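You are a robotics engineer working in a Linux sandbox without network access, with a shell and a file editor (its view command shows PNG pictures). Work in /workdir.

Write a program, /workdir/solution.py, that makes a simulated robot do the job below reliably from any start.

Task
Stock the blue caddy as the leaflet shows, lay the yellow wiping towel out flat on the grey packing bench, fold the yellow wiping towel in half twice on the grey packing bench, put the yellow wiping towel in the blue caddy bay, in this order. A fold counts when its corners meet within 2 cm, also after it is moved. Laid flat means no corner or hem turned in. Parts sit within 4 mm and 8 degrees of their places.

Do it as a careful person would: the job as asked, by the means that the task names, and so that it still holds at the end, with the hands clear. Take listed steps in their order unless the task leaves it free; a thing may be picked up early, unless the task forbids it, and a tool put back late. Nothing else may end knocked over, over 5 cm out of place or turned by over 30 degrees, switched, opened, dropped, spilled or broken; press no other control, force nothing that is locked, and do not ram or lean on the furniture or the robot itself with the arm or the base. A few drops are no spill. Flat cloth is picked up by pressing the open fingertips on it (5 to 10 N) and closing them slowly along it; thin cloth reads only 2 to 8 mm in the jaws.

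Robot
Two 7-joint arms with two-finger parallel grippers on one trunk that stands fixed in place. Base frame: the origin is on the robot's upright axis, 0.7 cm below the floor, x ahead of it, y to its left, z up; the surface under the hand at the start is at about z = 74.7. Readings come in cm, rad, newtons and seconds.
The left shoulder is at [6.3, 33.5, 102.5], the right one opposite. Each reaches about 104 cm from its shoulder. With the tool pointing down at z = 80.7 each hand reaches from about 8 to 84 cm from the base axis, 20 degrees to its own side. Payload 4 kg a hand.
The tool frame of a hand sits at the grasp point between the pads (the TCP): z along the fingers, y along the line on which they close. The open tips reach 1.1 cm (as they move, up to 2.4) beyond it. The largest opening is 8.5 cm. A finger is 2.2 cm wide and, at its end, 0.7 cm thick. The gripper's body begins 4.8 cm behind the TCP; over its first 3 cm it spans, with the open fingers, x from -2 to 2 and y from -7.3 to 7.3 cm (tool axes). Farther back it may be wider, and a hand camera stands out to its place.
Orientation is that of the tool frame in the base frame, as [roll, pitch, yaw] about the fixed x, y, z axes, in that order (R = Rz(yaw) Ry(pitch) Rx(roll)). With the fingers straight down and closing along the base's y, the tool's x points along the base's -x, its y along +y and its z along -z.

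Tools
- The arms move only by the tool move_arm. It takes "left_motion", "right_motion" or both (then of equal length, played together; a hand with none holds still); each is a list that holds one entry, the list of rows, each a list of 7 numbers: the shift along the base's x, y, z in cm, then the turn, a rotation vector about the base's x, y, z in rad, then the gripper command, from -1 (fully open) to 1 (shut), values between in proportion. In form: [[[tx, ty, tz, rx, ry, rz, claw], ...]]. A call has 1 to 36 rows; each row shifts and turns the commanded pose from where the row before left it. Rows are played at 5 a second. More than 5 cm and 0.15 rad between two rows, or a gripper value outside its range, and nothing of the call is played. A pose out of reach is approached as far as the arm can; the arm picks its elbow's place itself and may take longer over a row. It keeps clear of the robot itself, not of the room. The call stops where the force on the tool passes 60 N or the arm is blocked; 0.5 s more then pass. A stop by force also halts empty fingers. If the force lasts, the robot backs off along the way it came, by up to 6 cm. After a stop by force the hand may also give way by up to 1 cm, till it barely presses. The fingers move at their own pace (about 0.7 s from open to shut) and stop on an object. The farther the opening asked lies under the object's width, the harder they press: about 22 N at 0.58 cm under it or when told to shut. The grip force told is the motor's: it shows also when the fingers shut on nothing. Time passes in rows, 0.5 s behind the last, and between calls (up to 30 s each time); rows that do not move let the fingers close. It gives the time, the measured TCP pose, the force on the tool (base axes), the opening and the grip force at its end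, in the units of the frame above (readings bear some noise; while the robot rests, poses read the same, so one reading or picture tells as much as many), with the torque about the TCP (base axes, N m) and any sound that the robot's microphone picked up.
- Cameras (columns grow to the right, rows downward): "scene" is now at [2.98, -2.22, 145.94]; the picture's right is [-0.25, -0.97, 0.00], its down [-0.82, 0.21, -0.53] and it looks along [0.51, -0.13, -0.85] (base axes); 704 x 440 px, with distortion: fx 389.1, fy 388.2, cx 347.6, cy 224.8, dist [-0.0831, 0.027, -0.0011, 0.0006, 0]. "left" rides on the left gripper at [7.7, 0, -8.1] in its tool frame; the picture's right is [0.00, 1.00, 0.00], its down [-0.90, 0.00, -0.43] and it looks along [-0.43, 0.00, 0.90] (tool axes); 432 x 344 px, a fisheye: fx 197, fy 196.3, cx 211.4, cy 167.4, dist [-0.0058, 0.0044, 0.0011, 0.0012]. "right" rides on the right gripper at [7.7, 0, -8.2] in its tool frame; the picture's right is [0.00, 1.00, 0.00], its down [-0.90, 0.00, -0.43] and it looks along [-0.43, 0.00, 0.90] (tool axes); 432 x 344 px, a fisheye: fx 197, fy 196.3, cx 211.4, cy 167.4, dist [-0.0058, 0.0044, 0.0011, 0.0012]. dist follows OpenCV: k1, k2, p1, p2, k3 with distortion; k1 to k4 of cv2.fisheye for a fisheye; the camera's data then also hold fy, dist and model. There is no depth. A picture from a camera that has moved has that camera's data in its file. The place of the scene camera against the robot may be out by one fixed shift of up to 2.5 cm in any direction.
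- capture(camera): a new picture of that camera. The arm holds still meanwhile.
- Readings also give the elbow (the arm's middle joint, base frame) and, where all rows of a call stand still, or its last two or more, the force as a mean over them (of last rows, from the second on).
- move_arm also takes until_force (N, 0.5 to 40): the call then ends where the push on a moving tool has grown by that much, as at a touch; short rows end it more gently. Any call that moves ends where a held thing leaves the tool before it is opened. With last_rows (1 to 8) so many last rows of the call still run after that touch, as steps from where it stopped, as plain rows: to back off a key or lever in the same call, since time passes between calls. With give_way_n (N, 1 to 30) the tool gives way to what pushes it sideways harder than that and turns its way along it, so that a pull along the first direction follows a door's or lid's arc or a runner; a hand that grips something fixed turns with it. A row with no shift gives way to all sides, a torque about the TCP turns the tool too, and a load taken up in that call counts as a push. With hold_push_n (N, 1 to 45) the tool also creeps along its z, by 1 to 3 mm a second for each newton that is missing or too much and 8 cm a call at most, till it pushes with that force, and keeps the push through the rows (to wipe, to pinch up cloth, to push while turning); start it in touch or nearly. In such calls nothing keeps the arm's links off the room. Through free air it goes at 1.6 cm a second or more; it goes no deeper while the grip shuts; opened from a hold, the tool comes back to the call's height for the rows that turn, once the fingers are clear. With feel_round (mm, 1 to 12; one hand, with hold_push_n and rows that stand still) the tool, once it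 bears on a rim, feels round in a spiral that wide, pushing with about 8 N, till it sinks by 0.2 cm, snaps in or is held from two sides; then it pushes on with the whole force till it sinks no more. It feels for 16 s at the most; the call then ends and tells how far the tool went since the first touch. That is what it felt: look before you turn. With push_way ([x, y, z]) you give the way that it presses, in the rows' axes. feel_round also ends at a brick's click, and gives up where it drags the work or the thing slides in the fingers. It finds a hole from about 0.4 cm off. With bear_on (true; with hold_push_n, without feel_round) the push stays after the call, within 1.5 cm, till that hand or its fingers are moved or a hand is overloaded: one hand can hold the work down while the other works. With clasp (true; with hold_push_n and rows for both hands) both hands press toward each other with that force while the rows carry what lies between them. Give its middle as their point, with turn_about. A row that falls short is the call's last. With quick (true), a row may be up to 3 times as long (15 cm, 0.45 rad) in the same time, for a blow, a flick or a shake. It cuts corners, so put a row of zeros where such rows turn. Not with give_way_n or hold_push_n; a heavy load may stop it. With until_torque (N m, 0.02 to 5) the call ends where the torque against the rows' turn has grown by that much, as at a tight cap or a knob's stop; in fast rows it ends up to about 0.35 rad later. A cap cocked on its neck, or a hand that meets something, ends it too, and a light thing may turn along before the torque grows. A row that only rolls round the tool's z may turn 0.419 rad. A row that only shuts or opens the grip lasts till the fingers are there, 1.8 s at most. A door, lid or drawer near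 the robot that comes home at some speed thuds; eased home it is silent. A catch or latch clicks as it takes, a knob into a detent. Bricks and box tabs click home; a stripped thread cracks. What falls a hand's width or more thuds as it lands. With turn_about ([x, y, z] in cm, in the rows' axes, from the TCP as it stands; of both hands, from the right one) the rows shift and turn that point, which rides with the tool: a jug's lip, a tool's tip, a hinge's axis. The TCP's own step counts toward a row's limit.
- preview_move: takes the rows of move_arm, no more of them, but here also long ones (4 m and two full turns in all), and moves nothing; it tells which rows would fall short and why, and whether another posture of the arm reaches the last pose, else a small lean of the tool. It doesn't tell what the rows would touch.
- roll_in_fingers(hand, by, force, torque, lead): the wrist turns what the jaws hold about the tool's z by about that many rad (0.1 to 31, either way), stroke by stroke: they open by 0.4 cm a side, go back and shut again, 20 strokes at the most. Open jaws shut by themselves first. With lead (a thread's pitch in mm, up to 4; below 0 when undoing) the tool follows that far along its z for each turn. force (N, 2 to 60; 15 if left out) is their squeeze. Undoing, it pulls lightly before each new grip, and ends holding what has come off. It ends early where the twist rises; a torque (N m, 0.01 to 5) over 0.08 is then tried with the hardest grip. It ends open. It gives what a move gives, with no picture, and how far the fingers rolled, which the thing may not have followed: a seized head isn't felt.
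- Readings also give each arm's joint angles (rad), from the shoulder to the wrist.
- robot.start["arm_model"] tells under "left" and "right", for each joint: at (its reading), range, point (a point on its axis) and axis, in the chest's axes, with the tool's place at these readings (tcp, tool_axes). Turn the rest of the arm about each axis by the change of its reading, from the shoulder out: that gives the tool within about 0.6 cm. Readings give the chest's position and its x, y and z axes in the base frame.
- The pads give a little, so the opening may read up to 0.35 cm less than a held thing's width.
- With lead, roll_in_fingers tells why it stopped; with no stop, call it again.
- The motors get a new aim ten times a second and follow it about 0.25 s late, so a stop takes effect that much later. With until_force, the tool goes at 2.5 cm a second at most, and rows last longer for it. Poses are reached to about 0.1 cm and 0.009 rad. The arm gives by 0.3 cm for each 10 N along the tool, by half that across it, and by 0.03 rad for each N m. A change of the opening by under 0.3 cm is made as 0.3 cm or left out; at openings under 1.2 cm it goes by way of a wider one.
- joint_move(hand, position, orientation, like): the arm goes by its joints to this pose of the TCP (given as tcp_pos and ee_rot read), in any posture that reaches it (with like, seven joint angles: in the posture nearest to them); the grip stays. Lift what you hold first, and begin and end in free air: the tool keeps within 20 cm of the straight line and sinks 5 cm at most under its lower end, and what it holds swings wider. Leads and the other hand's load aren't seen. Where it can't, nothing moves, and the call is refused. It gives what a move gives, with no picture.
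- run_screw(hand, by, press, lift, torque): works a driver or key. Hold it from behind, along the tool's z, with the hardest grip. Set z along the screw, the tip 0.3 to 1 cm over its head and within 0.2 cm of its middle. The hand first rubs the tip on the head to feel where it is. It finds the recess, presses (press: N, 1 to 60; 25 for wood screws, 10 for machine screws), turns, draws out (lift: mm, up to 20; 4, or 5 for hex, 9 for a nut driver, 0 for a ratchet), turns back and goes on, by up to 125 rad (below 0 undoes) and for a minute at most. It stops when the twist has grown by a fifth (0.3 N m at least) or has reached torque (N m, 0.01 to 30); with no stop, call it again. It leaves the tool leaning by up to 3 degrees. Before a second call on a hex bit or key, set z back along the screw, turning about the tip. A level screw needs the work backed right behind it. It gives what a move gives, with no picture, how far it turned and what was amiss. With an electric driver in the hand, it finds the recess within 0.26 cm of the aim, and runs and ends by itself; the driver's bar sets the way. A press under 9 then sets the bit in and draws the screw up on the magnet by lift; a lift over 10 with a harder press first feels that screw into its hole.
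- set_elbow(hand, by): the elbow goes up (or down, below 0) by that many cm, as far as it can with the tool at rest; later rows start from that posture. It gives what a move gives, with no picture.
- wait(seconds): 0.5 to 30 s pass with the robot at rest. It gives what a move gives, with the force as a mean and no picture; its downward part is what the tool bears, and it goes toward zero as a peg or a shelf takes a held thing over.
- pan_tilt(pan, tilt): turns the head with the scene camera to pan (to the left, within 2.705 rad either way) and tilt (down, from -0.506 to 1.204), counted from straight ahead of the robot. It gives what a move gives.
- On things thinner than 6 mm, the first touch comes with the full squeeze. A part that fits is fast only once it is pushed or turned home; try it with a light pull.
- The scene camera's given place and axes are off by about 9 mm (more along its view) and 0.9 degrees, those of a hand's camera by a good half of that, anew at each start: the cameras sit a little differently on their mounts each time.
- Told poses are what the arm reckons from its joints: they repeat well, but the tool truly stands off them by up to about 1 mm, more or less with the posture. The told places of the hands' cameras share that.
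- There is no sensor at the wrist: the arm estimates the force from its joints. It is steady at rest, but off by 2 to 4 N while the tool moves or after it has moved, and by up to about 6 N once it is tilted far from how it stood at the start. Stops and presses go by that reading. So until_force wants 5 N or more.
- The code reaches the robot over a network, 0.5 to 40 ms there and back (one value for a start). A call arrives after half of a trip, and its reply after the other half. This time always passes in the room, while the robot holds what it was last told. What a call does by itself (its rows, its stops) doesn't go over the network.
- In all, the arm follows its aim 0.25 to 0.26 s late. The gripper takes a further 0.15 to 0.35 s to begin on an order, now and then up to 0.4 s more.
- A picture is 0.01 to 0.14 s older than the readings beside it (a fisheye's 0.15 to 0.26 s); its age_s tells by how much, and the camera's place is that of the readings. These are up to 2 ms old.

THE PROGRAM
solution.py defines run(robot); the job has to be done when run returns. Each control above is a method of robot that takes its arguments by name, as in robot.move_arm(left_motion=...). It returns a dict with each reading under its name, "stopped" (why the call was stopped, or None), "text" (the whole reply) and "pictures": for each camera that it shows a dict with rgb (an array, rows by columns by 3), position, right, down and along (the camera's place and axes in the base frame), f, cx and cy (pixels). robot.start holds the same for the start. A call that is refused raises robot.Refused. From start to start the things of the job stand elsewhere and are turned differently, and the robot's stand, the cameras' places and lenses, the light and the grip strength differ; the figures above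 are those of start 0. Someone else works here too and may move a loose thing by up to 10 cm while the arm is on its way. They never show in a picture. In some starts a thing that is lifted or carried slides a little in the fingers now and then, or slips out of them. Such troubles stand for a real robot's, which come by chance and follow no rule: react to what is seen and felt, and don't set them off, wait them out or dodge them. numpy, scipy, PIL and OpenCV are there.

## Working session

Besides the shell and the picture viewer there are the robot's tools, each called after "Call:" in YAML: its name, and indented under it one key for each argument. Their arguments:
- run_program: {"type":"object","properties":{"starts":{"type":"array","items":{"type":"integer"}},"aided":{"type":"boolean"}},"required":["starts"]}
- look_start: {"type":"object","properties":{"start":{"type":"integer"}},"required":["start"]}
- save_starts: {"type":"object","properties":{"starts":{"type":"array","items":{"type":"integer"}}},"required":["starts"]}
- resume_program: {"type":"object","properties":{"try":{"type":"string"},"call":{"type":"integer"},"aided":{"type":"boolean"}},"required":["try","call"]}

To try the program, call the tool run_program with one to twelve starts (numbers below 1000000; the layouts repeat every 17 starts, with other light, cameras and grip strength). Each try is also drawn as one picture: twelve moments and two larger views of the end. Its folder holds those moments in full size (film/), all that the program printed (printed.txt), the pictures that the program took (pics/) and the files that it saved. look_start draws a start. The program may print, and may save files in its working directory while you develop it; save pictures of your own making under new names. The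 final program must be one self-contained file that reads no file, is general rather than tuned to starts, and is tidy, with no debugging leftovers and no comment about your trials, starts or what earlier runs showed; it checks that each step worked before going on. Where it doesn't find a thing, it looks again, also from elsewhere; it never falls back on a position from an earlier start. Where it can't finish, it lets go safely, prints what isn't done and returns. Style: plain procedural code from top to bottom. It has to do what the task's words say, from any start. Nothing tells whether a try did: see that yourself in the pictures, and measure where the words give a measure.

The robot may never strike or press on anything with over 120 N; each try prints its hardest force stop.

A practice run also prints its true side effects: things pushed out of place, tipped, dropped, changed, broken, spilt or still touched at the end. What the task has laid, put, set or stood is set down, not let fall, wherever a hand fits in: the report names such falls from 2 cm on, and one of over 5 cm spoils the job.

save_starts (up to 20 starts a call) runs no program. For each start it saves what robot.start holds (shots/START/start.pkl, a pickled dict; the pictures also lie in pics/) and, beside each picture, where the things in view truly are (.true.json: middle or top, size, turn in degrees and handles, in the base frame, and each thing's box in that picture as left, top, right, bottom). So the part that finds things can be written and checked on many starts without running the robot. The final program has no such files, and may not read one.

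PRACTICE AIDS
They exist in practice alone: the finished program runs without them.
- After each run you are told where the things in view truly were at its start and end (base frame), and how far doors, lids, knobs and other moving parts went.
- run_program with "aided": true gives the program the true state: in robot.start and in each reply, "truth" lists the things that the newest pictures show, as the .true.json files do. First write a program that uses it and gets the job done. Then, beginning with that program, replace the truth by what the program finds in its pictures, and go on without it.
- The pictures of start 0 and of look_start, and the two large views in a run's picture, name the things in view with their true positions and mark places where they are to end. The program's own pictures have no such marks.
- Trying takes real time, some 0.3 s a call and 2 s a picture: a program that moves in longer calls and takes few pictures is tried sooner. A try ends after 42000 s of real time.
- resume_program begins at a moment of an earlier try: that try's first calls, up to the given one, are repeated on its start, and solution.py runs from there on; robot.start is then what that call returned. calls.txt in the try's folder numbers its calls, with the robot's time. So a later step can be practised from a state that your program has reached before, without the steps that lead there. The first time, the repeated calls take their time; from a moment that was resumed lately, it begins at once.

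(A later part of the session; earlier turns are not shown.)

```bash
cd /workdir && cat src/p8a_handle.py
```

```text
# ------------------------------------------------------- handling the towel
# A track is a list of (point, axes) for a pinched place of the towel; the jaws
# close along the first of the axes.  A kind of pinch is the opening that it
# begins with, whether one finger stays put, and what the jaws must read then.

WRIST_LENGTH, WRIST_REACH = 31.0, 71.0
AT_TIP = 4.4, True, (0.1, 2.5)
AT_CORNER = 4.4, True, (0.1, 0.66)
AT_HEM = 5.0, False, (0.1, 1.2)
TWO_LAYERS = 7.4, False, (0.66, 1.9)
AT_CREASE = 6.0, True, (0.3, 2.5)


def facing(degrees):
    return yawed(np.radians(degrees))


def tip_pose(hand, point, R):
    """The tool pose with the shut fingertips' lowest edge at a point, tipped toward the shoulder if it is too far."""
    for angle in np.arange(0, 1.5, 0.04):
        tilted = turn(unit(np.cross(UP, shoulder(hand) - point)) * angle) @ R
        p = point - tip_reach(0.0) * tilted[:, 2] + PAD * abs(tilted[2, 0]) * UP
        if length(p - WRIST_LENGTH * tilted[:, 2] - shoulder(hand)) < WRIST_REACH:
            break
    return p, tilted


def track_poses(hand, grip, track):
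    """Tool poses along a track; grip is the tool's orientation in the track's axes."""
    return [tip_pose(hand, point, axes @ grip) for point, axes in track]


def approach(track, kind):
    """A track, preceded by the way down of the open hand."""
    (point, axes), (width, one_sided, _) = track[0], kind
    return [(point - one_sided * width / 2 * axes[:, 0] + height * UP, axes) for height in (14, 0)] + track


def follow(hand, track, kind, grip):
    """Where the arm is at each step if the hand pinches with a grip and follows a track; None if it cannot."""
    holding = hand in S["pinched"]
    poses = track_poses(hand, grip, track[:1] * 2 + track if holding else approach(track, kind))
    poses += withdrawal(hand, *poses[-1])
    lifted = [(p + 1.2 * UP, R) for p, R in poses]
    if holding:
        q, ease = joint_angles(hand), path_ease(hand, joint_angles(hand), poses) + 0.5
    elif abs(poses[1][1][2, 1]) > 0.03 or min(hand_room(lifted[:2], kind[0]), hand_room(lifted[2:], 2.5)) < 0.6:
        return None
    else:
        q, ease = best_posture(hand, poses)
    if ease < 0.5:
        return None
    balls = []
    for p, R in poses:
        solved = solve_arm(hand, q, p, R)
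        q = q if solved is None else solved
        balls.append(arm_balls(hand, q))
    return balls


def plan_pinch(tracks, kind):
    """Grips with which the hands can follow tracks without meeting each other, or None; a hand that holds keeps its."""
    options = itertools.product((0, 12, -12, 25, -25), range(-48, 49, 8), (90, 270), sorted(tracks))
    options = sorted(options, key=lambda o: (2 * abs(o[0]) + abs(o[1])) * (2 if o[3] == "left" else 1))
    grips, found = [(hand, grip) for hand, grip in S["pinched"].items() if hand in tracks], []
    grips += [(hand, tool_down(skew + flip, lean)) for skew, lean, flip, hand in options if hand not in S["pinched"]]
    for hand, grip in grips:
        balls = follow(hand, tracks[hand], kind, grip)
        if balls is None:
            continue
        if len(tracks) == 1 and ball_room(balls[:3], other_arm(hand)) > 1:
            return {hand: grip}
        for other, other_grip, other_balls in found:
            if other != hand and ball_room(balls, other_balls) > 1.5:
                return {hand: grip, other: other_grip}
        found.append((hand, grip, balls))
    return None


def sweep(hands, push, width, one_sided):
    """Bear on the cloth with the fingertips and go slowly to an opening, in stages that renew the push."""
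    for hand in hands:
        shift_hand(hand, -UP * pose(hand)[0][2], step=0.25, until_force=6)
    first, places = S["jaws"][hand], {hand: pose(hand)[0] for hand in hands}
    stages = np.linspace(first, width, int(abs(width - first) / 1.9) + 2)
    for before, after in zip(stages, stages[1:]):
        paths, widths = {}, [before] * 3 + list(np.linspace(before, after, 5))
        for hand in hands:
            p, R = pose(hand)
            start, way = vec(*places[hand][:2], p[2]), one_sided * R @ S["pinched"][hand][0]
            paths[hand] = [(start + (first - was) / 2 * way, R, to) for was, to in zip(widths, widths[1:] + [after])]
        with contextlib.suppress(Slip):
            glide(paths, rest=1, hold_push_n=push, push_way=[0, 0, -1])
    command("move_arm", **{hand + "_motion": [[[0] * 6 + [1 - 2 * width / WIDEST]] * 2] for hand in hands})


def check_unmoved(hand):
    """Make sure, with a hand's camera, that the towel still lies where it was last seen."""
    view, outline = look(hand), S["towel"][::5]
    inward = np.cross(UP, unit(np.roll(outline, -1, 0) - np.roll(outline, 1, 0)))
    in_front = np.sum(inward * (outline - camera_pose(view)[0]), 1) > 0
    shifts = grid(np.arange(-10, 11), np.arange(-10, 11), [0]).reshape(-1, 1, 3)
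    inside, seen = colour_at([view], outline + 1.2 * inward + shifts, "towel")
    outside, _ = colour_at([view], (outline - 1.5 * inward)[in_front] + shifts, "towel")
    misses = (np.sum((seen > 0) & (inside < 0.3), 1) + np.sum(outside > 0.7, 1)) / (seen.sum(1) + 20)
    if misses[len(shifts) // 2] > misses.min() + 0.2:
        raise Trouble("the towel is no longer where it was")


def pinch(options, kind):
    """Pinch up the towel at the beginning of the first set of tracks that the hands can follow; returns that set."""
    for tracks in options:
        grips = plan_pinch(tracks, kind)
        if grips:
            break
    else:
        raise Trouble("the towel cannot be reached there")
    width, one_sided, (thinnest, thickest) = kind
    hands = [hand for hand in tracks if hand not in S["pinched"]]
    poses = {hand: track_poses(hand, grips[hand], approach(tracks[hand], kind)) for hand in hands}
    set_jaws(hands, width)
    for hand in hands:
        travel(hand, poses[hand])
    check_unmoved(hands[0])
    S["pinched"].update(grips)
    glide({hand: [(poses[hand][1][0] + 3.0 * UP, poses[hand][1][1])] for hand in hands}, step=3.0, rest=1)
    sweep(hands, S.get('push', 8), 0.0, one_sided)
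    wrong = [hand for hand in hands if not thinnest < opening(hand) < thickest]
    if wrong:
        S["false corners"] += [tracks[hand][0][0] for hand in wrong if opening(hand) > thickest]
        raise Trouble(f"the {wrong[0]} hand pinched {opening(wrong[0]):.2f} cm of towel")
    return tracks


def carry(tracks, first=0, last=None, step=2.0, rest=0):
    """Move the pinched places of the towel along a part of their tracks."""
    glide({hand: track_poses(hand, S["pinched"][hand], tracks[hand][first:last]) for hand in tracks}, step, rest)
    if any(opening(hand) < 0.08 for hand in tracks):
        raise Trouble("the towel slipped out of the fingers")


def withdrawal(hand, p, R):
    """Poses on which a hand draws its fingers off the cloth and rises, bringing its jaws level."""
    level = turn(unit(np.cross(UP, R[:, 1])) * np.arcsin(R[2, 1])) @ R
    return [(p - 3.5 * R[:, 2], R), tip_pose(hand, (p - 3.5 * R[:, 2]) * [1, 1, 0] + 17 * UP, level)]


def release(hands, width=4.0, smooth=False):
    """Let go of the towel; to smooth the pinched ridges out, the fingers bear on it while they open."""
    if smooth:
        sweep(hands, 4, width, True)
    paths, rises = {}, {}
    for hand in hands:
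        p, R = pose(hand)
        raised = p + UP * abs(R[2, 1]) * (width - opening(hand)) / 2
        back, up = withdrawal(hand, raised, R)
        paths[hand] = [(p, R, max(width / 2, S["jaws"][hand])), ((p + raised) / 2, R, width)] + [(raised, R)] * 3 + [back]
        rises[hand] = [up]
        del S["pinched"][hand]
    glide(paths, step=1.0)
    glide(rises)


def put_down_towel():
    """After trouble: lay what the hands hold of the towel on the bench, and take them up."""
    empty = [hand for hand in S["pinched"] if opening(hand) < 0.08 or pose(hand)[0][2] < 7]
    if empty:
        release(empty, 5.0)
    hands = list(S["pinched"])
    for hand in set(HANDS) - set(hands):
        park(hand)
    if hands:
        shift = (S["site"] - np.mean([pose(hand)[0] for hand in hands], 0)) * [1, 1, 0]
        glide({hand: [tip_pose(hand, pose(hand)[0] * [1, 1, share] + shift + offset, pose(hand)[1])
                      for share, offset in ((1, (8, 0, 0)), (0, (-10, 0, 4)))] for hand in hands}, step=2.0)
        release(hands)


def laying(end, axes, degrees, drop, drag, end_height=0.9):
    """A track that lays down cloth which hangs by drop, and drags it, so that it stretches from end toward degrees."""
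    way = drop + drag
    return [(end + distance * flat_way(degrees) + max(height, end_height) * UP, axes) for distance, height in
            ((way + 1.5, drop + 3), (way, drop), (0.5 * way, 0.5 * drop), (0.17 * way, 0.12 * drop), (0, 0))]


def by_corner(place, inward, hem):
    """Where to pinch by a corner, sweeping along its hem to the left (1) or right (-1) of the way inward."""
    axes = yawed(heading(inward) + hem * np.pi / 4)
    return place + axes @ vec(AT_CORNER[0] + 1.2, -1.3 * hem, 0), axes
```

```bash
cd /workdir && cat src/p8b_lay.py src/p8c_fold.py src/p9_run.py
```

```text
# ----------------------------------------------------- laying the towel out

def square_tracks(starts, side, drag):
    """Tracks that lift the towel by a left and a right corner and lay it out with these near (side -1) or far (1)."""
    tracks, across = {}, unit((starts[0][0] - starts[1][0]) * [1, 1, 0])
    twist = wrapped(np.pi / 2 - heading(across))
    for hand, (point, axes), sign in zip(HANDS, starts, (1, -1)):
        corner = TOWEL / 2 * vec(side, sign, 0)
        end, end_axes = by_corner(S["site"] + corner, -corner, side * sign)
        offset = 0.97 * (end - S["site"])[1] * across
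        tracks[hand] = [(point, axes), (point + 14 * UP, axes)]
        tracks[hand] += [(S["site"] + yawed(share * twist) @ offset + height * TOWEL * UP,
                          turn(share * turn_of(end_axes @ axes.T)) @ axes) for share, height in ((0.1, 0.9), (0.55, 1.05))]
        tracks[hand] += laying(end, end_axes, 90 + 90 * side, TOWEL - 2, drag)
    return tracks


def straight_run(outline, first, way):
    """How far an outline goes on straight from one of its points, forward (1) or backward (-1)."""
    points = np.roll(outline, -first, 0)[::way][round(1.5 / CELL):round(TOWEL / CELL)]
    off = np.cross(unit(points[round(4 / CELL)] - points[0]), points - points[0])[:, 2]
    return 1.5 + CELL * np.argmax(np.r_[np.abs(off) > 0.3 + 0.08 * length(points - points[0]), True])


def trail(tips):
    """Hang the towel from a tip by the right hand and trail it over the bench; returns the hand's track from there."""
    anchor, options = vec(S["front"] + 5, S["site"][1] - 22, 0), []
    onward = [(anchor + [18, 2, 31], facing(80))] + laying(anchor, facing(80), 0, 26, 4, 2.0)
    finish = square_tracks([(anchor + [20, 15, 0], facing(225)), onward[-1]], 1, 2)["right"]
    for (_, place, inward), yaw, hem in itertools.product(tips[:3], (45, 135, 225), (-1, 1)):
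        point, axes = by_corner(place, inward, hem)
        options.append({"right": [(point, axes), (point + 12 * UP, axes), (S["site"] + [10, 3, 36], facing(yaw))]
                        + laying(anchor + [0, 4, 0], facing(yaw), 43, 40, 1, 8.0) + onward + finish})
    tracks = pinch(options, AT_TIP)
    carry(tracks, 1, 4, step=3.0, rest=4)
    carry(tracks, 4, 8)
    return tracks["right"][7:14]


def unfurl(tips):
    """Open a heap, of which one tip can be pinched.

    Trailed by a corner, the towel shows the opposite one.  Held by the first and by the hem beside
    the opposite one, it hangs in two unequal halves; laid down so, a neighbour of the first corner
    sticks out alone.  By these two it is laid out.
    """
    right, options = trail(tips), []
    outline = see_towel(S["site"] + [8, 3, 0]) * [1, 1, 0]
    tail = np.argmax(length(outline - right[0][0]))
    for run, way in sorted(((straight_run(outline, tail, way), way) for way in (1, -1)), reverse=True):
        steps = np.rint((np.clip(run - 3.5, 5, 9) * way + vec(-2, 0, 2)) / CELL).astype(int)
        before, hem, after = outline[(tail + steps) % len(outline)]
        axes = yawed(heading(after - before))
        line = hem + 1.4 * axes[:, 1] - right[0][0]
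        span, turned = vec(0, length(line) - 1.5, 0), yawed(np.pi / 2 - heading(line)) @ axes
        options.append({"left": [(right[0][0] + line, axes)] + [(p + span, turned) for p, _ in right[1:]]})
    tracks = {"right": right, **pinch(options, AT_HEM)}
    carry(tracks, 1, 3, rest=4)
    carry(tracks, 3)
    release(["left"])

    S["false corners"], options = [tracks[hand][-1][0] for hand in HANDS], []
    tips = [tip for tip in corners_of(see_towel()) if 25 < length(tip[1] - right[-1][0]) < TOWEL + 1]
    for (_, place, inward), hem, drag in itertools.product(tips, (1, -1), (6, 2)):
        if place[0] > right[-1][0][0] + 12:
            options.append(square_tracks([by_corner(place, inward, hem), right[-1]], 1, drag))
    lay_square(options)


def lay_square(options):
    """Lift the towel by two neighbouring corners and lay it out, dragging it so that nothing stays tucked under."""
    tracks = pinch(options, AT_CORNER)
    carry(tracks, 1, 5, rest=4)
    carry(tracks, 5)
    release(HANDS, AT_CORNER[0] + 0.6, smooth=True)
    S["false corners"] = [tracks[hand][-1][0] for hand in HANDS]


def neighbours(tips):
    """Pairs of tips (anticlockwise) that look like the ends of one hem, the best first."""
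    pairs = []
    for first, second in itertools.permutations(tips, 2):
        hem = second[1] - first[1]
        askew = np.degrees(np.abs(wrapped(vec(heading(first[2]), heading(second[2]) - np.pi / 2) - heading(hem) - np.pi / 4)))
        if TOWEL - 11 < length(hem) < TOWEL + 1.5 and askew.max() < 35 and max(first[0], second[0]) < 25:
            pairs.append((first[0] + second[0] + 0.5 * askew.sum() + 2 * abs(length(hem) - TOWEL), first, second))
    return [pair[1:] for pair in sorted(pairs, key=lambda pair: pair[0])]


def spread(pairs):
    """Lay the towel out anew by one of some pairs of corners, keeping the same face up."""
    options = []
    for pair, (side, drags) in itertools.product(pairs[:3], ((1, (6, 2)), (-1, (12, 4)))):
        starts = [by_corner(*corner[1:], side * sign) for corner, sign in zip(pair[::-side], (1, -1))]
        if unit(starts[0][0] - starts[1][0])[1] > -0.3:
            options += [square_tracks(starts, side, drag) for drag in drags]
    lay_square(options)


def is_flat(outline):
    """Whether an outline is that of the whole towel, with no corner or hem turned in."""
    corners = four_corners(outline)
    sides = length(corners - np.roll(corners, 1, 0))
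    missing = length(outline[:, None, :2] - corners[:, :2]).min(0)
    return area(outline) > 0.955 * TOWEL ** 2 and np.abs(sides - TOWEL).max() < 1.2 and missing.max() < 1.0


def lay_out():
    """Work on the towel till it lies flat; returns its outline then."""
    failures = 0
    for _ in range(12):
        park("right")
        outline = see_towel()
        if is_flat(outline):
            return outline
        tips = corners_of(outline)
        if area(outline) < 0.75 * TOWEL ** 2:
            tips = [tip for tip in tips if all(length(tip[1] - place) > 6.5 for place in S["false corners"])] or tips
        try:
            if neighbours(tips) and failures % 3 < 2:
                spread(neighbours(tips))
            else:
                unfurl(tips)
            failures = 0
        except Trouble as trouble:
            print(f"towel: {trouble}; looking again")
            failures += 1
            put_down_towel()
    raise Trouble("the towel does not come to lie flat")


# -------------------------------------------------------- folding the towel

def crease_tracks(ends, inset, end, end_yaw, side, drop, tips):
    """Tracks that lift the towel by the left and right end of a crease and lay it down doubled.

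    It then trails along (side 1) or against (side -1) end_yaw.  The hands tip over
    on the way down, from the first to the second of tips, so that the layers stay even.
    """
    start, yaw = np.mean(ends, 0), np.degrees(heading(ends[0] - ends[1])) - 90
    yaw = end_yaw + (yaw - end_yaw + 180) % 360 - 180
    tracks = {}
    for hand, sign in zip(HANDS, (1, -1)):
        offset = vec(0, sign * (length(ends[0] - ends[1]) / 2 - inset), 0)
        lay = laying(end + facing(end_yaw) @ offset, facing(end_yaw), end_yaw + 90 - 90 * side, drop, 5, 1.4)
        lay = [(p, axes @ turn([0, -side * tip, 0])) for (p, axes), tip in zip(lay, np.interp(range(5), (1, 3), tips))]
        tracks[hand] = [(start + facing(turned) @ offset + height * UP, facing(turned))
                        for turned, height in ((yaw, 0), (yaw, drop + 5), ((yaw + end_yaw) / 2, drop + 6))]
        tracks[hand] += [(lay[0][0] + 2 * UP, lay[0][1])] + lay
    return tracks


def middle_lines(corners):
    """The ways to halve an oblong: (left end, right end) of each crease, in both orders."""
    middles = (corners + np.roll(corners, 1, 0)) / 2
    return [np.array([middles[k], middles[k - 2]]) for k in range(4)]


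def fold(options, kind):
    tracks = pinch(options, kind)
    carry(tracks, 1, 5, step=1.6, rest=5)
    carry(tracks, 5, step=1.3)
    release(HANDS, S["open"])
    park("right")


def tipping_place():
    """The nearest place on the bench at which both hands have room to tip toward the robot."""
    for x, y in itertools.product(range(-2, 18), (0, 5, -5)):
        place = S["site"] + vec(x, y, 0)
        wrists = place + vec(-29, 10.5, 24), place + vec(-29, -10.5, 24)
        if all(length(wrist - shoulder(hand)) > 29 and to_base(wrist)[0] > 20 for hand, wrist in zip(HANDS, wrists)):
            break
    return place


def second_tracks(ends):
    ahead = np.cross(unit(ends[0] - ends[1]), UP)
    return crease_tracks(ends + S["b2"] * ahead, S["inset"], tipping_place(), 0, 1, S["drop"], S["tips"])


def strip_place():
    """A middle and a slant for the doubled towel at which both hands can fold it again."""
    for nearer, slant in ((0, 0), (0, -10), (1, -20), (2, -30), (0, 15)):
        middle = S["site"] + vec(-nearer, 0, 0)
        ends = middle + vec(1.5, 0, 0) + np.outer((1, -1), TOWEL / 4 * flat_way(90 + 0.8 * slant))
        if plan_pinch(second_tracks(ends), TWO_LAYERS):
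            return middle, slant
    return S["site"], 0


def fold_first(outline):
    """Fold the flat towel so that it lies lengthwise before the robot, open to the left."""
    options, (middle, slant) = [], strip_place()
    for ends in middle_lines(four_corners(outline)):
        for side in (1, -1):
            ahead = np.cross(unit(ends[0] - ends[1]), UP)
            end_yaw, end = slant + 90 * side, middle - 7 * flat_way(slant + 90)
            twist = abs(wrapped(np.radians(end_yaw) - heading(ahead)))
            if twist < 2.4 and ahead[0] > -0.7:
                options.append((abs(heading(ahead) + 0.2) - 0.1 * side,
                                crease_tracks(ends + S["b1"] * side * ahead, 1.6, end, end_yaw, side, 14.0, (0, 0))))
    fold([tracks for _, tracks in sorted(options, key=lambda option: option[0])], AT_HEM)


def fold_second(outline):
    """Fold the doubled towel across, so that the new crease lies toward the robot."""
    ends = min(middle_lines(four_corners(outline)), key=lambda e: length(e[0] - e[1]) - unit(e[0] - e[1]) @ [1, 2, 0])
    fold([second_tracks(ends)], TWO_LAYERS)


def stow(outline):
    """Draw the folded towel by its last crease over the caddy's rim; hung up, its layers would shift.

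    It follows the hand like a trailer, turning about a place near its other end.
    """
    corners = four_corners(outline)
    k = np.argmin((corners + np.roll(corners, 1, 0))[:, 0])
    axes, trailer = yawed(heading(corners[k] - corners[k - 1]) + np.pi / 2), 12.0
    point = (corners[k] + corners[k - 1]) / 2 + S["deep"] * axes[:, 0]
    pivot, lined_up = point + trailer * axes[:, 0], on_caddy([BAY_MIDDLE, -CADDY_HALF[1] - 21, 0])
    first, last = heading(axes[:, 0]), S["caddy"][2] - np.pi / 2
    towing = heading(pivot - lined_up + 3 * axes[:, 0])
    track = [(point, axes)]
    for about, yaws in ((pivot, (first, towing)), (lined_up, np.linspace(towing, last, 5))):
        track += [(about - trailer * yawed(yaw)[:, 0] + 2.2 * UP, yawed(yaw)) for yaw in yaws]
    track += [(on_caddy([BAY_MIDDLE, y, z]), yawed(last))
              for y, z in ((-16, 6.5), (-11, 7), (-5, 6.5), (1, 4.5), (6.3, 2.6))]
    carry(pinch([{"left": track}], AT_CREASE), 1, step=1.4)
    release(["left"], 3.4)


# ------------------------------------------------------------------ the job

def begin(robot):
    S.clear()
    S.update(robot=robot, reading=robot.start, origin=vec(0, 0, NOMINAL_BENCH_HEIGHT), axes=np.eye(3),
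             mount={camera: np.zeros(6) for camera in HANDS + ("scene",)}, jaws={hand: WIDEST for hand in HANDS},
             caddy=np.zeros(3), stand=None, parts={}, stocked=[], hold=None, clouds={},
             wall=999.0, front=-999.0, back=999.0, heaps=[], pinched={},
             arms={hand: {key: np.array(value, float) for key, value in robot.start["arm_model"][hand].items()}
                   for hand in HANDS})
    S["false corners"] = []
```

```bash
cd /workdir && cat src/p7_towel.py && cat dev/traces.py && cat dev/harness.py && cat dev/d6.py dev/d3.py
```

```text
# --------------------------------------------------------- seeing the towel

TOWEL, CELL = 33.6, 0.2


def flat_way(degrees):
    return yawed(np.radians(degrees))[:, 0]


def outlines(views, colour, height=0.3):
    """Outlines (anticlockwise, points CELL apart, largest first) of what has a colour in every view that sees it."""
    corner = vec(S["front"] - 10, -85, height)
    ground = corner + grid(np.arange(0, 80, CELL), np.arange(0, 110, CELL), [0])[:, :, 0]
    agreed, seen_at_all = np.ones(ground.shape[:2], np.float32), False
    for view in views:
        pixels = project(view, ground.astype(np.float32))
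        seen = in_sight(view, pixels)
        agreed = np.where(seen, np.minimum(agreed, sample(colour_map(view, colour), pixels)), agreed)
        seen_at_all = seen_at_all | seen
    mask = (cv2.GaussianBlur(agreed * seen_at_all, (0, 0), 0.8) > 0.5).astype(np.uint8)
    found = []
    for contour in sorted(cv2.findContours(mask, cv2.RETR_EXTERNAL, cv2.CHAIN_APPROX_NONE)[0], key=cv2.contourArea):
        if cv2.contourArea(contour) * CELL ** 2 > 60:
            cells = cv2.approxPolyDP(contour, 0.7, True)[:, 0, ::-1]
            points = corner + CELL * np.c_[cells, np.zeros(len(cells))][[*range(len(cells)), 0]]
            along = np.r_[0, np.cumsum(length(np.diff(points, axis=0)))]
            found.insert(0, np.transpose([np.interp(np.arange(0, along[-1], CELL), along, c) for c in points.T]))
    return found


def area(outline):
    return cv2.contourArea(outline[:, :2].astype(np.float32))


def corner_angles(outline, span):
    """At each point of an outline, the inner angle in degrees between the points span before and after."""
    ahead, behind = (np.roll(outline, -k * round(span / CELL), 0) - outline for k in (1, -1))
    return np.degrees(heading(behind.T) - heading(ahead.T)) % 360


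def corners_of(outline):
    """The outline's tips as (how unlike a flat corner, place, way inward), the best first."""
    angles = np.array([corner_angles(outline, span) for span in (1.4, 2.6, 4.0)])
    mean, reach = angles.mean(0), round(3 / CELL)
    tips = (mean < 140) & (mean <= np.min([np.roll(mean, k) for k in range(-reach, reach + 1)], 0))
    inward = unit(unit(np.roll(outline, reach, 0) - outline) + unit(np.roll(outline, -reach, 0) - outline))
    unlike = np.abs(angles - [[100], [95], [93]]).mean(0)
    return sorted([(unlike[k], outline[k] * [1, 1, 0], inward[k]) for k in np.flatnonzero(tips)], key=lambda c: c[0])


def four_corners(outline):
    """The corners (anticlockwise) of a roughly oblong outline, from the run of its sides near each."""
    box = np.c_[cv2.boxPoints(cv2.minAreaRect(outline[:, :2].astype(np.float32))), np.zeros(4)]
    corners = []
    for k, corner in enumerate(box):
        axes = unit([box[(k + 1) % 4] - corner, box[k - 1] - corner])
        local, lines = (outline - corner) @ axes.T, []
        for along, off in (local.T, local.T[::-1]):
            near = (along > off + 1.5) & (along < 10) & (off < 4)
            lines.append(np.polyfit(along[near], off[near], 1) if near.sum() > 15 else (0, 0))
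        corners.append(corner + np.linalg.solve([[-lines[0][0], 1], [1, -lines[1][0]]], np.array(lines)[:, 1]) @ axes)
    return np.array(corners)


def views_of(middle):
    """Pictures of a place on the bench, by the left hand from above and by the head."""
    for back, left, yaw in ((13, 2, 170), (10, 5, 155), (5, 5, 135)):
        views = tour([(middle[0] - back, middle[1] + left, 25, yaw, -15)])
        if views:
            break
    park("left")
    return views + [look("scene")]


def see_towel(middle=None, height=0.3):
    """The towel's outline."""
    middle = S["site"] if middle is None else middle
    for offset in ((0, 0, 0), (0, 18, 0), (15, 0, 0)):
        found = outlines(views_of(middle + offset), "towel", height)
        if found:
            S["towel"] = found[0]
            return found[0]
    raise Trouble("the towel is not to be seen")


def choose_site():
    """Find room for the open towel on the bench, right of the caddy and clear of other laundry."""
    views = views_of(vec(0, -30, 0))
    refit_caddy(views)
    caddy = on_caddy(grid(np.linspace(-1, 1, 12) * CADDY_HALF[0], [-CADDY_HALF[1]], [0]).reshape(-1, 3))
    heaps = [heap for heap in outlines(views, "blue") if heap[:, 1].mean() < caddy[:, 1].min()]
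    circles = [cv2.minEnclosingCircle(heap[:, :2].astype(np.float32)) for heap in heaps]
    S["heaps"] = [(vec(*middle, 0), radius - 1.5) for middle, radius in circles]
    others, options = np.vstack(heaps + [np.zeros((0, 3))]), []
    for x in S["front"] + TOWEL / 2 + np.arange(2.5, 12):
        left = caddy[np.abs(caddy[:, 0] - x) < TOWEL / 2 + 2, 1].min()
        right = others[np.abs(others[:, 0] - x) < TOWEL / 2, 1].max(initial=left - TOWEL - 6)
        options.append((min(left - right, TOWEL + 1) - 0.1 * x, x, min((left + right) / 2, left - TOWEL / 2 - 1.5)))
    S["site"] = vec(*max(options)[1:], 0)


for _n,_a in (('search_part',1),('measure_frame',0),('aim_head',0),('pick_up',1),('insert',1),('is_seated',1),('transfer',1)): _trace(_n,_a)
for _n in ('stock_part','survey'): _trace(_n,1,True)
_rc=refit_caddy
def refit_caddy(v):
    r=_rc(v); log(' = caddy',r,S['caddy']); return r
_mb=measure_bench
def measure_bench(v): _mb(v); log('BENCH',S['wall'],S['front'],S['back'],S['stand'])
_fp=fit_part
def fit_part(*a,**k): _D['fit']=r=_fp(*a,**k); return r
_ch=check_hold
def check_hold(name):
    hold=S['hold']; r=_ch(name); p,R=pose('left'); t=true_part(name); f=_D['fit']
    log('HOLD',name[:5],r,'dfoot',f[0]-p-R@hold[0],'dax',(f[1]-R@hold[1])[:2],'s',f[2],*(['T',t[0]-p-R@(hold[0]+hold[1]*part_height(name)/2),t[1]] if t else []),'w',opening('left'),'pic',_D['pic']-1); return r
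_is=is_seated
def is_seated(name):
    _D['fit']=None; r=_is(name); t=true_part(name); f=_D['fit']
    if f: log('SEAT',name[:5],r,f[0]-seat(name),f[1][:2],f[2],*(['T',t[0]-seat(name)-UP*part_height(name)/2,t[1]] if t else []))
    return r
def mark(): pass
def tw(tag=''):
    t={t['name']:t for t in _D.get('last_truth') or []}.get('yellow wiping towel')
    if t:
        c=to_bench(t['own_corners']); d=length((c[:,None]-c)[...,:2]); g=d.max() if d.max()<20 else min(max(d[0,1],d[2,3]),max(d[0,3],d[1,2]))
        log('TW',tag,_D['pic'],' '.join('(%.1f %.1f %.1f)'%tuple(q) for q in c),'open',t['lies_open'],'top %.1f'%(t['top_z']-S['origin'][2]),'GAP %.1f'%g if g<8 and tag=='see' else '')
_carry=carry
def carry(*a,**k):
    _carry(*a,**k)
    if _D.get('film',True): look('scene'); tw('carry')
_st=see_towel
def see_towel(*a,**k): r=_st(*a,**k); tw('see'); log('QUAD',area(r),' '.join('(%.1f %.1f)'%tuple(q[:2]) for q in four_corners(r))); return r
for _n in ('mark','unfurl','spread','toss','fold_first','fold_second','stow'): _trace(_n,0,True)
_trace('plan_pinch',0)
_pinch=pinch
def pinch(*a,**k):
    try: return _pinch(*a,**k)
    finally:
        if _D.get('film',True):
            for h in S['pinched']: look(h)
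            tw('pinch')
def tc():
    look('scene'); tw('tc'); return np.array([to_bench(q)*[1,1,0] for q in _D['truth']['yellow wiping towel']['own_corners']])
def prep(robot):
    begin(robot); find_caddy(); park("right"); measure_frame(); park("left"); aim_head()
    S.update(wall=32.6,front=-20.4,back=39.2,stand=vec(-.5,21.2,0),stocked=list(HOLES),parts={n:(seat(n),UP) for n in HOLES})
    choose_site(); log('SITE',S['site'],S['heaps'])
_co=corners_of
def corners_of(o): r=_co(o); log('TIPS',' '.join('%.0f(%.0f %.0f %.0f°)'%(a,*p[:2],np.degrees(heading(w))) for a,p,w in r)); return r
_sw=sweep
def sweep(hands,push,width,*a):
    _sw(hands,push,width,*a)
    if not width: log('RES pinch',*[x for h in hands for x in (h[0],opening(h))])
def res(tag,yaw=0):
    c=to_bench(_D['truth']['yellow wiping towel']['own_corners'])@facing(yaw); d=length((c[:,None]-c)[...,:2])
    if d.max()>20:
        c=c[np.argsort(c[:,0])]; ps=[p[np.argsort(p[:,2])] for p in (c[:2],c[2:])]
        log('RES',tag,'top-bottom near',np.round((ps[0][1]-ps[0][0])[:2],1),'far',np.round((ps[1][1]-ps[1][0])[:2],1))
    else:
        c=c[np.argsort(c[:,2])]; log('RES',tag,'x',np.round(c[1:,0]-c[0,0],1),'y',np.round(c[1:,1]-c[0,1],1),'z',np.round(c[:,2],1),'GAP %.1f'%d.max())
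def f1(o): fold_first(o); o=see_towel(height=.6); res('f1'); return o
def f2(o): fold_second(o); o=see_towel(tipping_place()+vec(5,0,0),height=1.4); res('f2'); return o
def f3(o): stow(o); o=see_towel(vec(-5,0,0),1.9); res('st',-90); return o
def pop():
    L=open('/workdir/dev/queue.txt').read().strip().split('\n'); open('/workdir/dev/queue.txt','w').write('\n'.join(L[1:])); log('RES',L[0]); return L[0]
def lay4(tag):
    look('scene'); c=to_bench(_D['truth']['yellow wiping towel']['own_corners'])
    if 'order' not in _D:
        i=np.argsort(c[:,0]); n,f=[j[np.argsort(c[j,2])] for j in (i[:2],i[2:])]; _D['order']=[n[1],n[0],f[0],f[1]]
    c=c[_D['order']]; log('RES  ',tag,_D['pic'],*[a+'('+' '.join('%.1f'%v for v in (c[1:,k]-c[0,k] if k<2 else c[:,2]))+')' for k,a in enumerate('xyz')],*[opening(h) for h in S['pinched']])

# ===== development harness (not part of the final program) =====
import pickle as _pk, time as _time, os as _os, copy as _copy, traceback as _tb, builtins as _bi, json as _json
np.set_printoptions(precision=2,suppress=True,linewidth=200)
_D={'n':0,'pic':0,'truth':{}}
_NAMES={'hydrometer':'bulb hydrometer','water bottle':'top-up water bottle','grease tub':'terminal grease tub','soda bottle':'soda wash bottle','minus adapter':'minus post adapter','plus adapter':'plus post adapter','fuse tube':'spare fuse tube','brush':'terminal brush'}
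def _fmt(a):
    if isinstance(a,(float,np.floating)): return f'{a:.2f}'
    if isinstance(a,(tuple,list)): return '('+' '.join(_fmt(b) for b in a)+')'
    if isinstance(a,dict): return 'view%s'%a.get('n') if 'rgb' in a else '{'+' '.join(f'{k}:{_fmt(v)}' for k,v in a.items())+'}'
    if isinstance(a,np.ndarray) and a.shape==(3,3): return 'R(%.0f,%.0f,%.0f)'%(np.degrees(heading(a[:,1]))-90,np.degrees(np.arctan2(a[2,0]*-1,-a[2,2])),np.degrees(np.arcsin(a[2,1].clip(-1,1))))
    if isinstance(a,np.ndarray) and a.size>16: return 'arr%s'%(a.shape,)
    if callable(a): return a.__name__
    return ' '.join(str(a).split())
def log(*a):
    if 'f' not in _D: _D['f']=open('log.txt','w')
    _bi.print(*[_fmt(x) for x in a],file=_D['f'],flush=True)
def print(*a): log('PRINT',*a); _bi.print(*a)
def _state(): return _copy.deepcopy({k:v for k,v in S.items() if k not in('robot','clouds')})
def true_part(name):
    t=_D['truth'].get(_NAMES[name])
    return None if t is None else (to_bench(t['centre']),t['tilt'],t['yaw'])
class _Robot:
    def __init__(s,r): s.r=r; s.start=r.start; s.Refused=r.Refused
    def __getattr__(s,name):
        def f(**k):
            _D['n']+=1
            if _D['n']>_D.get('limit',700) or _time.time()-_D.setdefault('t0',_time.time())>2400: raise RuntimeError('dev limit')
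            try: r=getattr(s.r,name)(**k)
            except s.Refused as e: log('!! REFUSED',_D['n'],name,str(e)); raise
            if name=='capture':
                _D['truth'].update({t['name']:t for t in r.get('truth') or []}); _D['last_truth']=r.get('truth'); return r
            hands=[h for h in HANDS if h+'_motion' in k or k.get('hand')==h]
            old=S['reading']; S['reading']=r
            log('   #%d'%_D['n'],name[:5],'t%.0f'%r['time_s'],*[x for h in hands for x in (h[0],*pose(h),'F',np.round(r[h+'_wrist_force']).astype(int),'w',opening(h),'q3',joint_angles(h)[2],'ey',to_bench(r[h+'_elbow'])[1])],{a:b for a,b in k.items() if a.startswith(('until','hold','feel','give'))} or '')
            S['reading']=old
            x=[l for l in r['text'].split('\n') if not l.startswith(('time_s','left_','right_','chest','head pan','taken','left joints allow','right joints allow','stops so far')) and 'as was asked' not in l]
            if x: log('!! NOTE',_D['n'],' | '.join(x))
            return r
        return f
_make_view=make_view
def make_view(camera,picture):
    _D['pic']+=1; v=_make_view(camera,picture); v['n']=_D['pic']
    p=dict(picture); p['rgb']=cv2.imencode('.png',p['rgb'])[1]
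    _pk.dump((camera,p,_state(),_D.get('last_truth')),open('v%03d.pkl'%_D['pic'],'wb')); log('   #%d pic'%_D['n'],_D['pic'],camera)
    return v
def _trace(name,args=9,mark=False):
    if name not in globals(): return
    g=globals()[name]
    def f(*a,**k):
        t=_time.process_time()
        if mark:
            log('>>',name,*a[:args],'at call',_D['n']); _pk.dump(_state(),open('ck%d.pkl'%_D['n'],'wb'))
        try: r=g(*a,**k)
        except Trouble as e: log('!! TROUBLE in',name,str(e)); raise
        log(' =',name,*a[:args],'->',r,'[%.1fs]'%(_time.process_time()-t)); return r
    f.__name__=name; globals()[name]=f
exec(open('/workdir/dev/traces.py').read())
_run=globals().get('dev_run') or run
def run(robot):
    try: _run(_Robot(robot))
    except Exception as e: log('!! CRASH',_tb.format_exc()[-900:]); _bi.print('CRASH',repr(e)[:100])
def resume(robot,folder,call):
    S.clear(); S.update(_pk.load(open(f'/workdir/runs/{folder}/ck{call}.pkl','rb')),robot=robot,clouds={}); _D['n']=call
    if 'left_tcp_pos' in robot.start: S['reading']=robot.start
def fold_second(outline):
    c=four_corners(outline); k=np.argmin((c+np.roll(c,-1,0))[:,0]); NL,NR,FR,FL=np.roll(c,-k,0)
    ax=yawed(heading(FL+FR-NL-NR)); f=S['f']; tr={}
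    for h,a,b,s in (('left',NL,FL,-1),('right',NR,FR,1)):
        a=a+ax@vec(f,s*S['inset'],0); b=b+ax@vec(-f+S['over'],s*S['inset'],0)
        tr[h]=[(a+u*(b-a)+z*UP,ax@turn([0,S['tip']*t,0])) for u,z,t in ((0,0,0),(.12,5,.2),(.45,9.5,.7),(.75,7,1),(1,S['z'],1))]
    lay4('before'); pinch([tr],(S['w'],True,(.3,2))); log('RES',*[x for h,g in S['pinched'].items() for x in (h[0],g)]); lay4('pinch'); look('left')
    carry(tr,1,step=1.3); lay4('laid'); look('left')
    def go(L,step=1.0):
        P={}
        for h in HANDS:
            e,A=tr[h][-1]; P[h]=[]
            for dx,z,w in L:
                p,R=tip_pose(h,e*[1,1,0]+dx*ax[:,0]+z*UP,A@S['pinched'][h]); y=R[:,1]*np.sign(R[:,1]@ax[:,0])
                P[h].append((p+y*w/2+(tip_reach(0)-tip_reach(w))*R[:,2],R,w))
        glide(P,step,rest=2)
    for L in S['wipe']: go(L); look('left')
    glide({h:[(pose(h)[0]+14*UP,pose(h)[1])] for h in HANDS}); S['pinched'].clear(); park('right')
def dev_run(robot):
    _D['film']=False; P=dict(f=6,w=5.8,inset=2.3,over=0,z=2.5,tip=0,wipe=[[(0,2.5,2),(-1,2.6,3.5),(-3.5,3,4)],[(1,2.6,4)],[(4,2.4,4)],[(9,2.4,4)]]); ck,q=eval(pop()); P.update(q)
    resume(robot,*ck); S.update(P); S.setdefault('false corners',[])
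    look('scene'); c=to_bench(_D['truth']['yellow wiping towel']['own_corners']); i=np.argsort(c[:,0]); n,f=[j[np.argsort(c[j,2])] for j in (i[:2],i[2:])]; _D['order']=[f[0],f[1],n[1],n[0]]
    fold_second(S['towel']); see_towel(S['site']+vec(8,0,0),1.4); lay4('end'); log('RES slid',to_bench(_D['truth']['yellow wiping towel']['own_corners'][f[0]])-c[f[0]]); mark()
def dev_run(robot):
    _D['limit']=360; _D['film']=False
    prep(robot); S.update(b1=.35,b2=.5,inset=2.6,drop=13,tips=(.5,.8),deep=3.2,open=4)
    f3(f2(f1(lay_out())))
```

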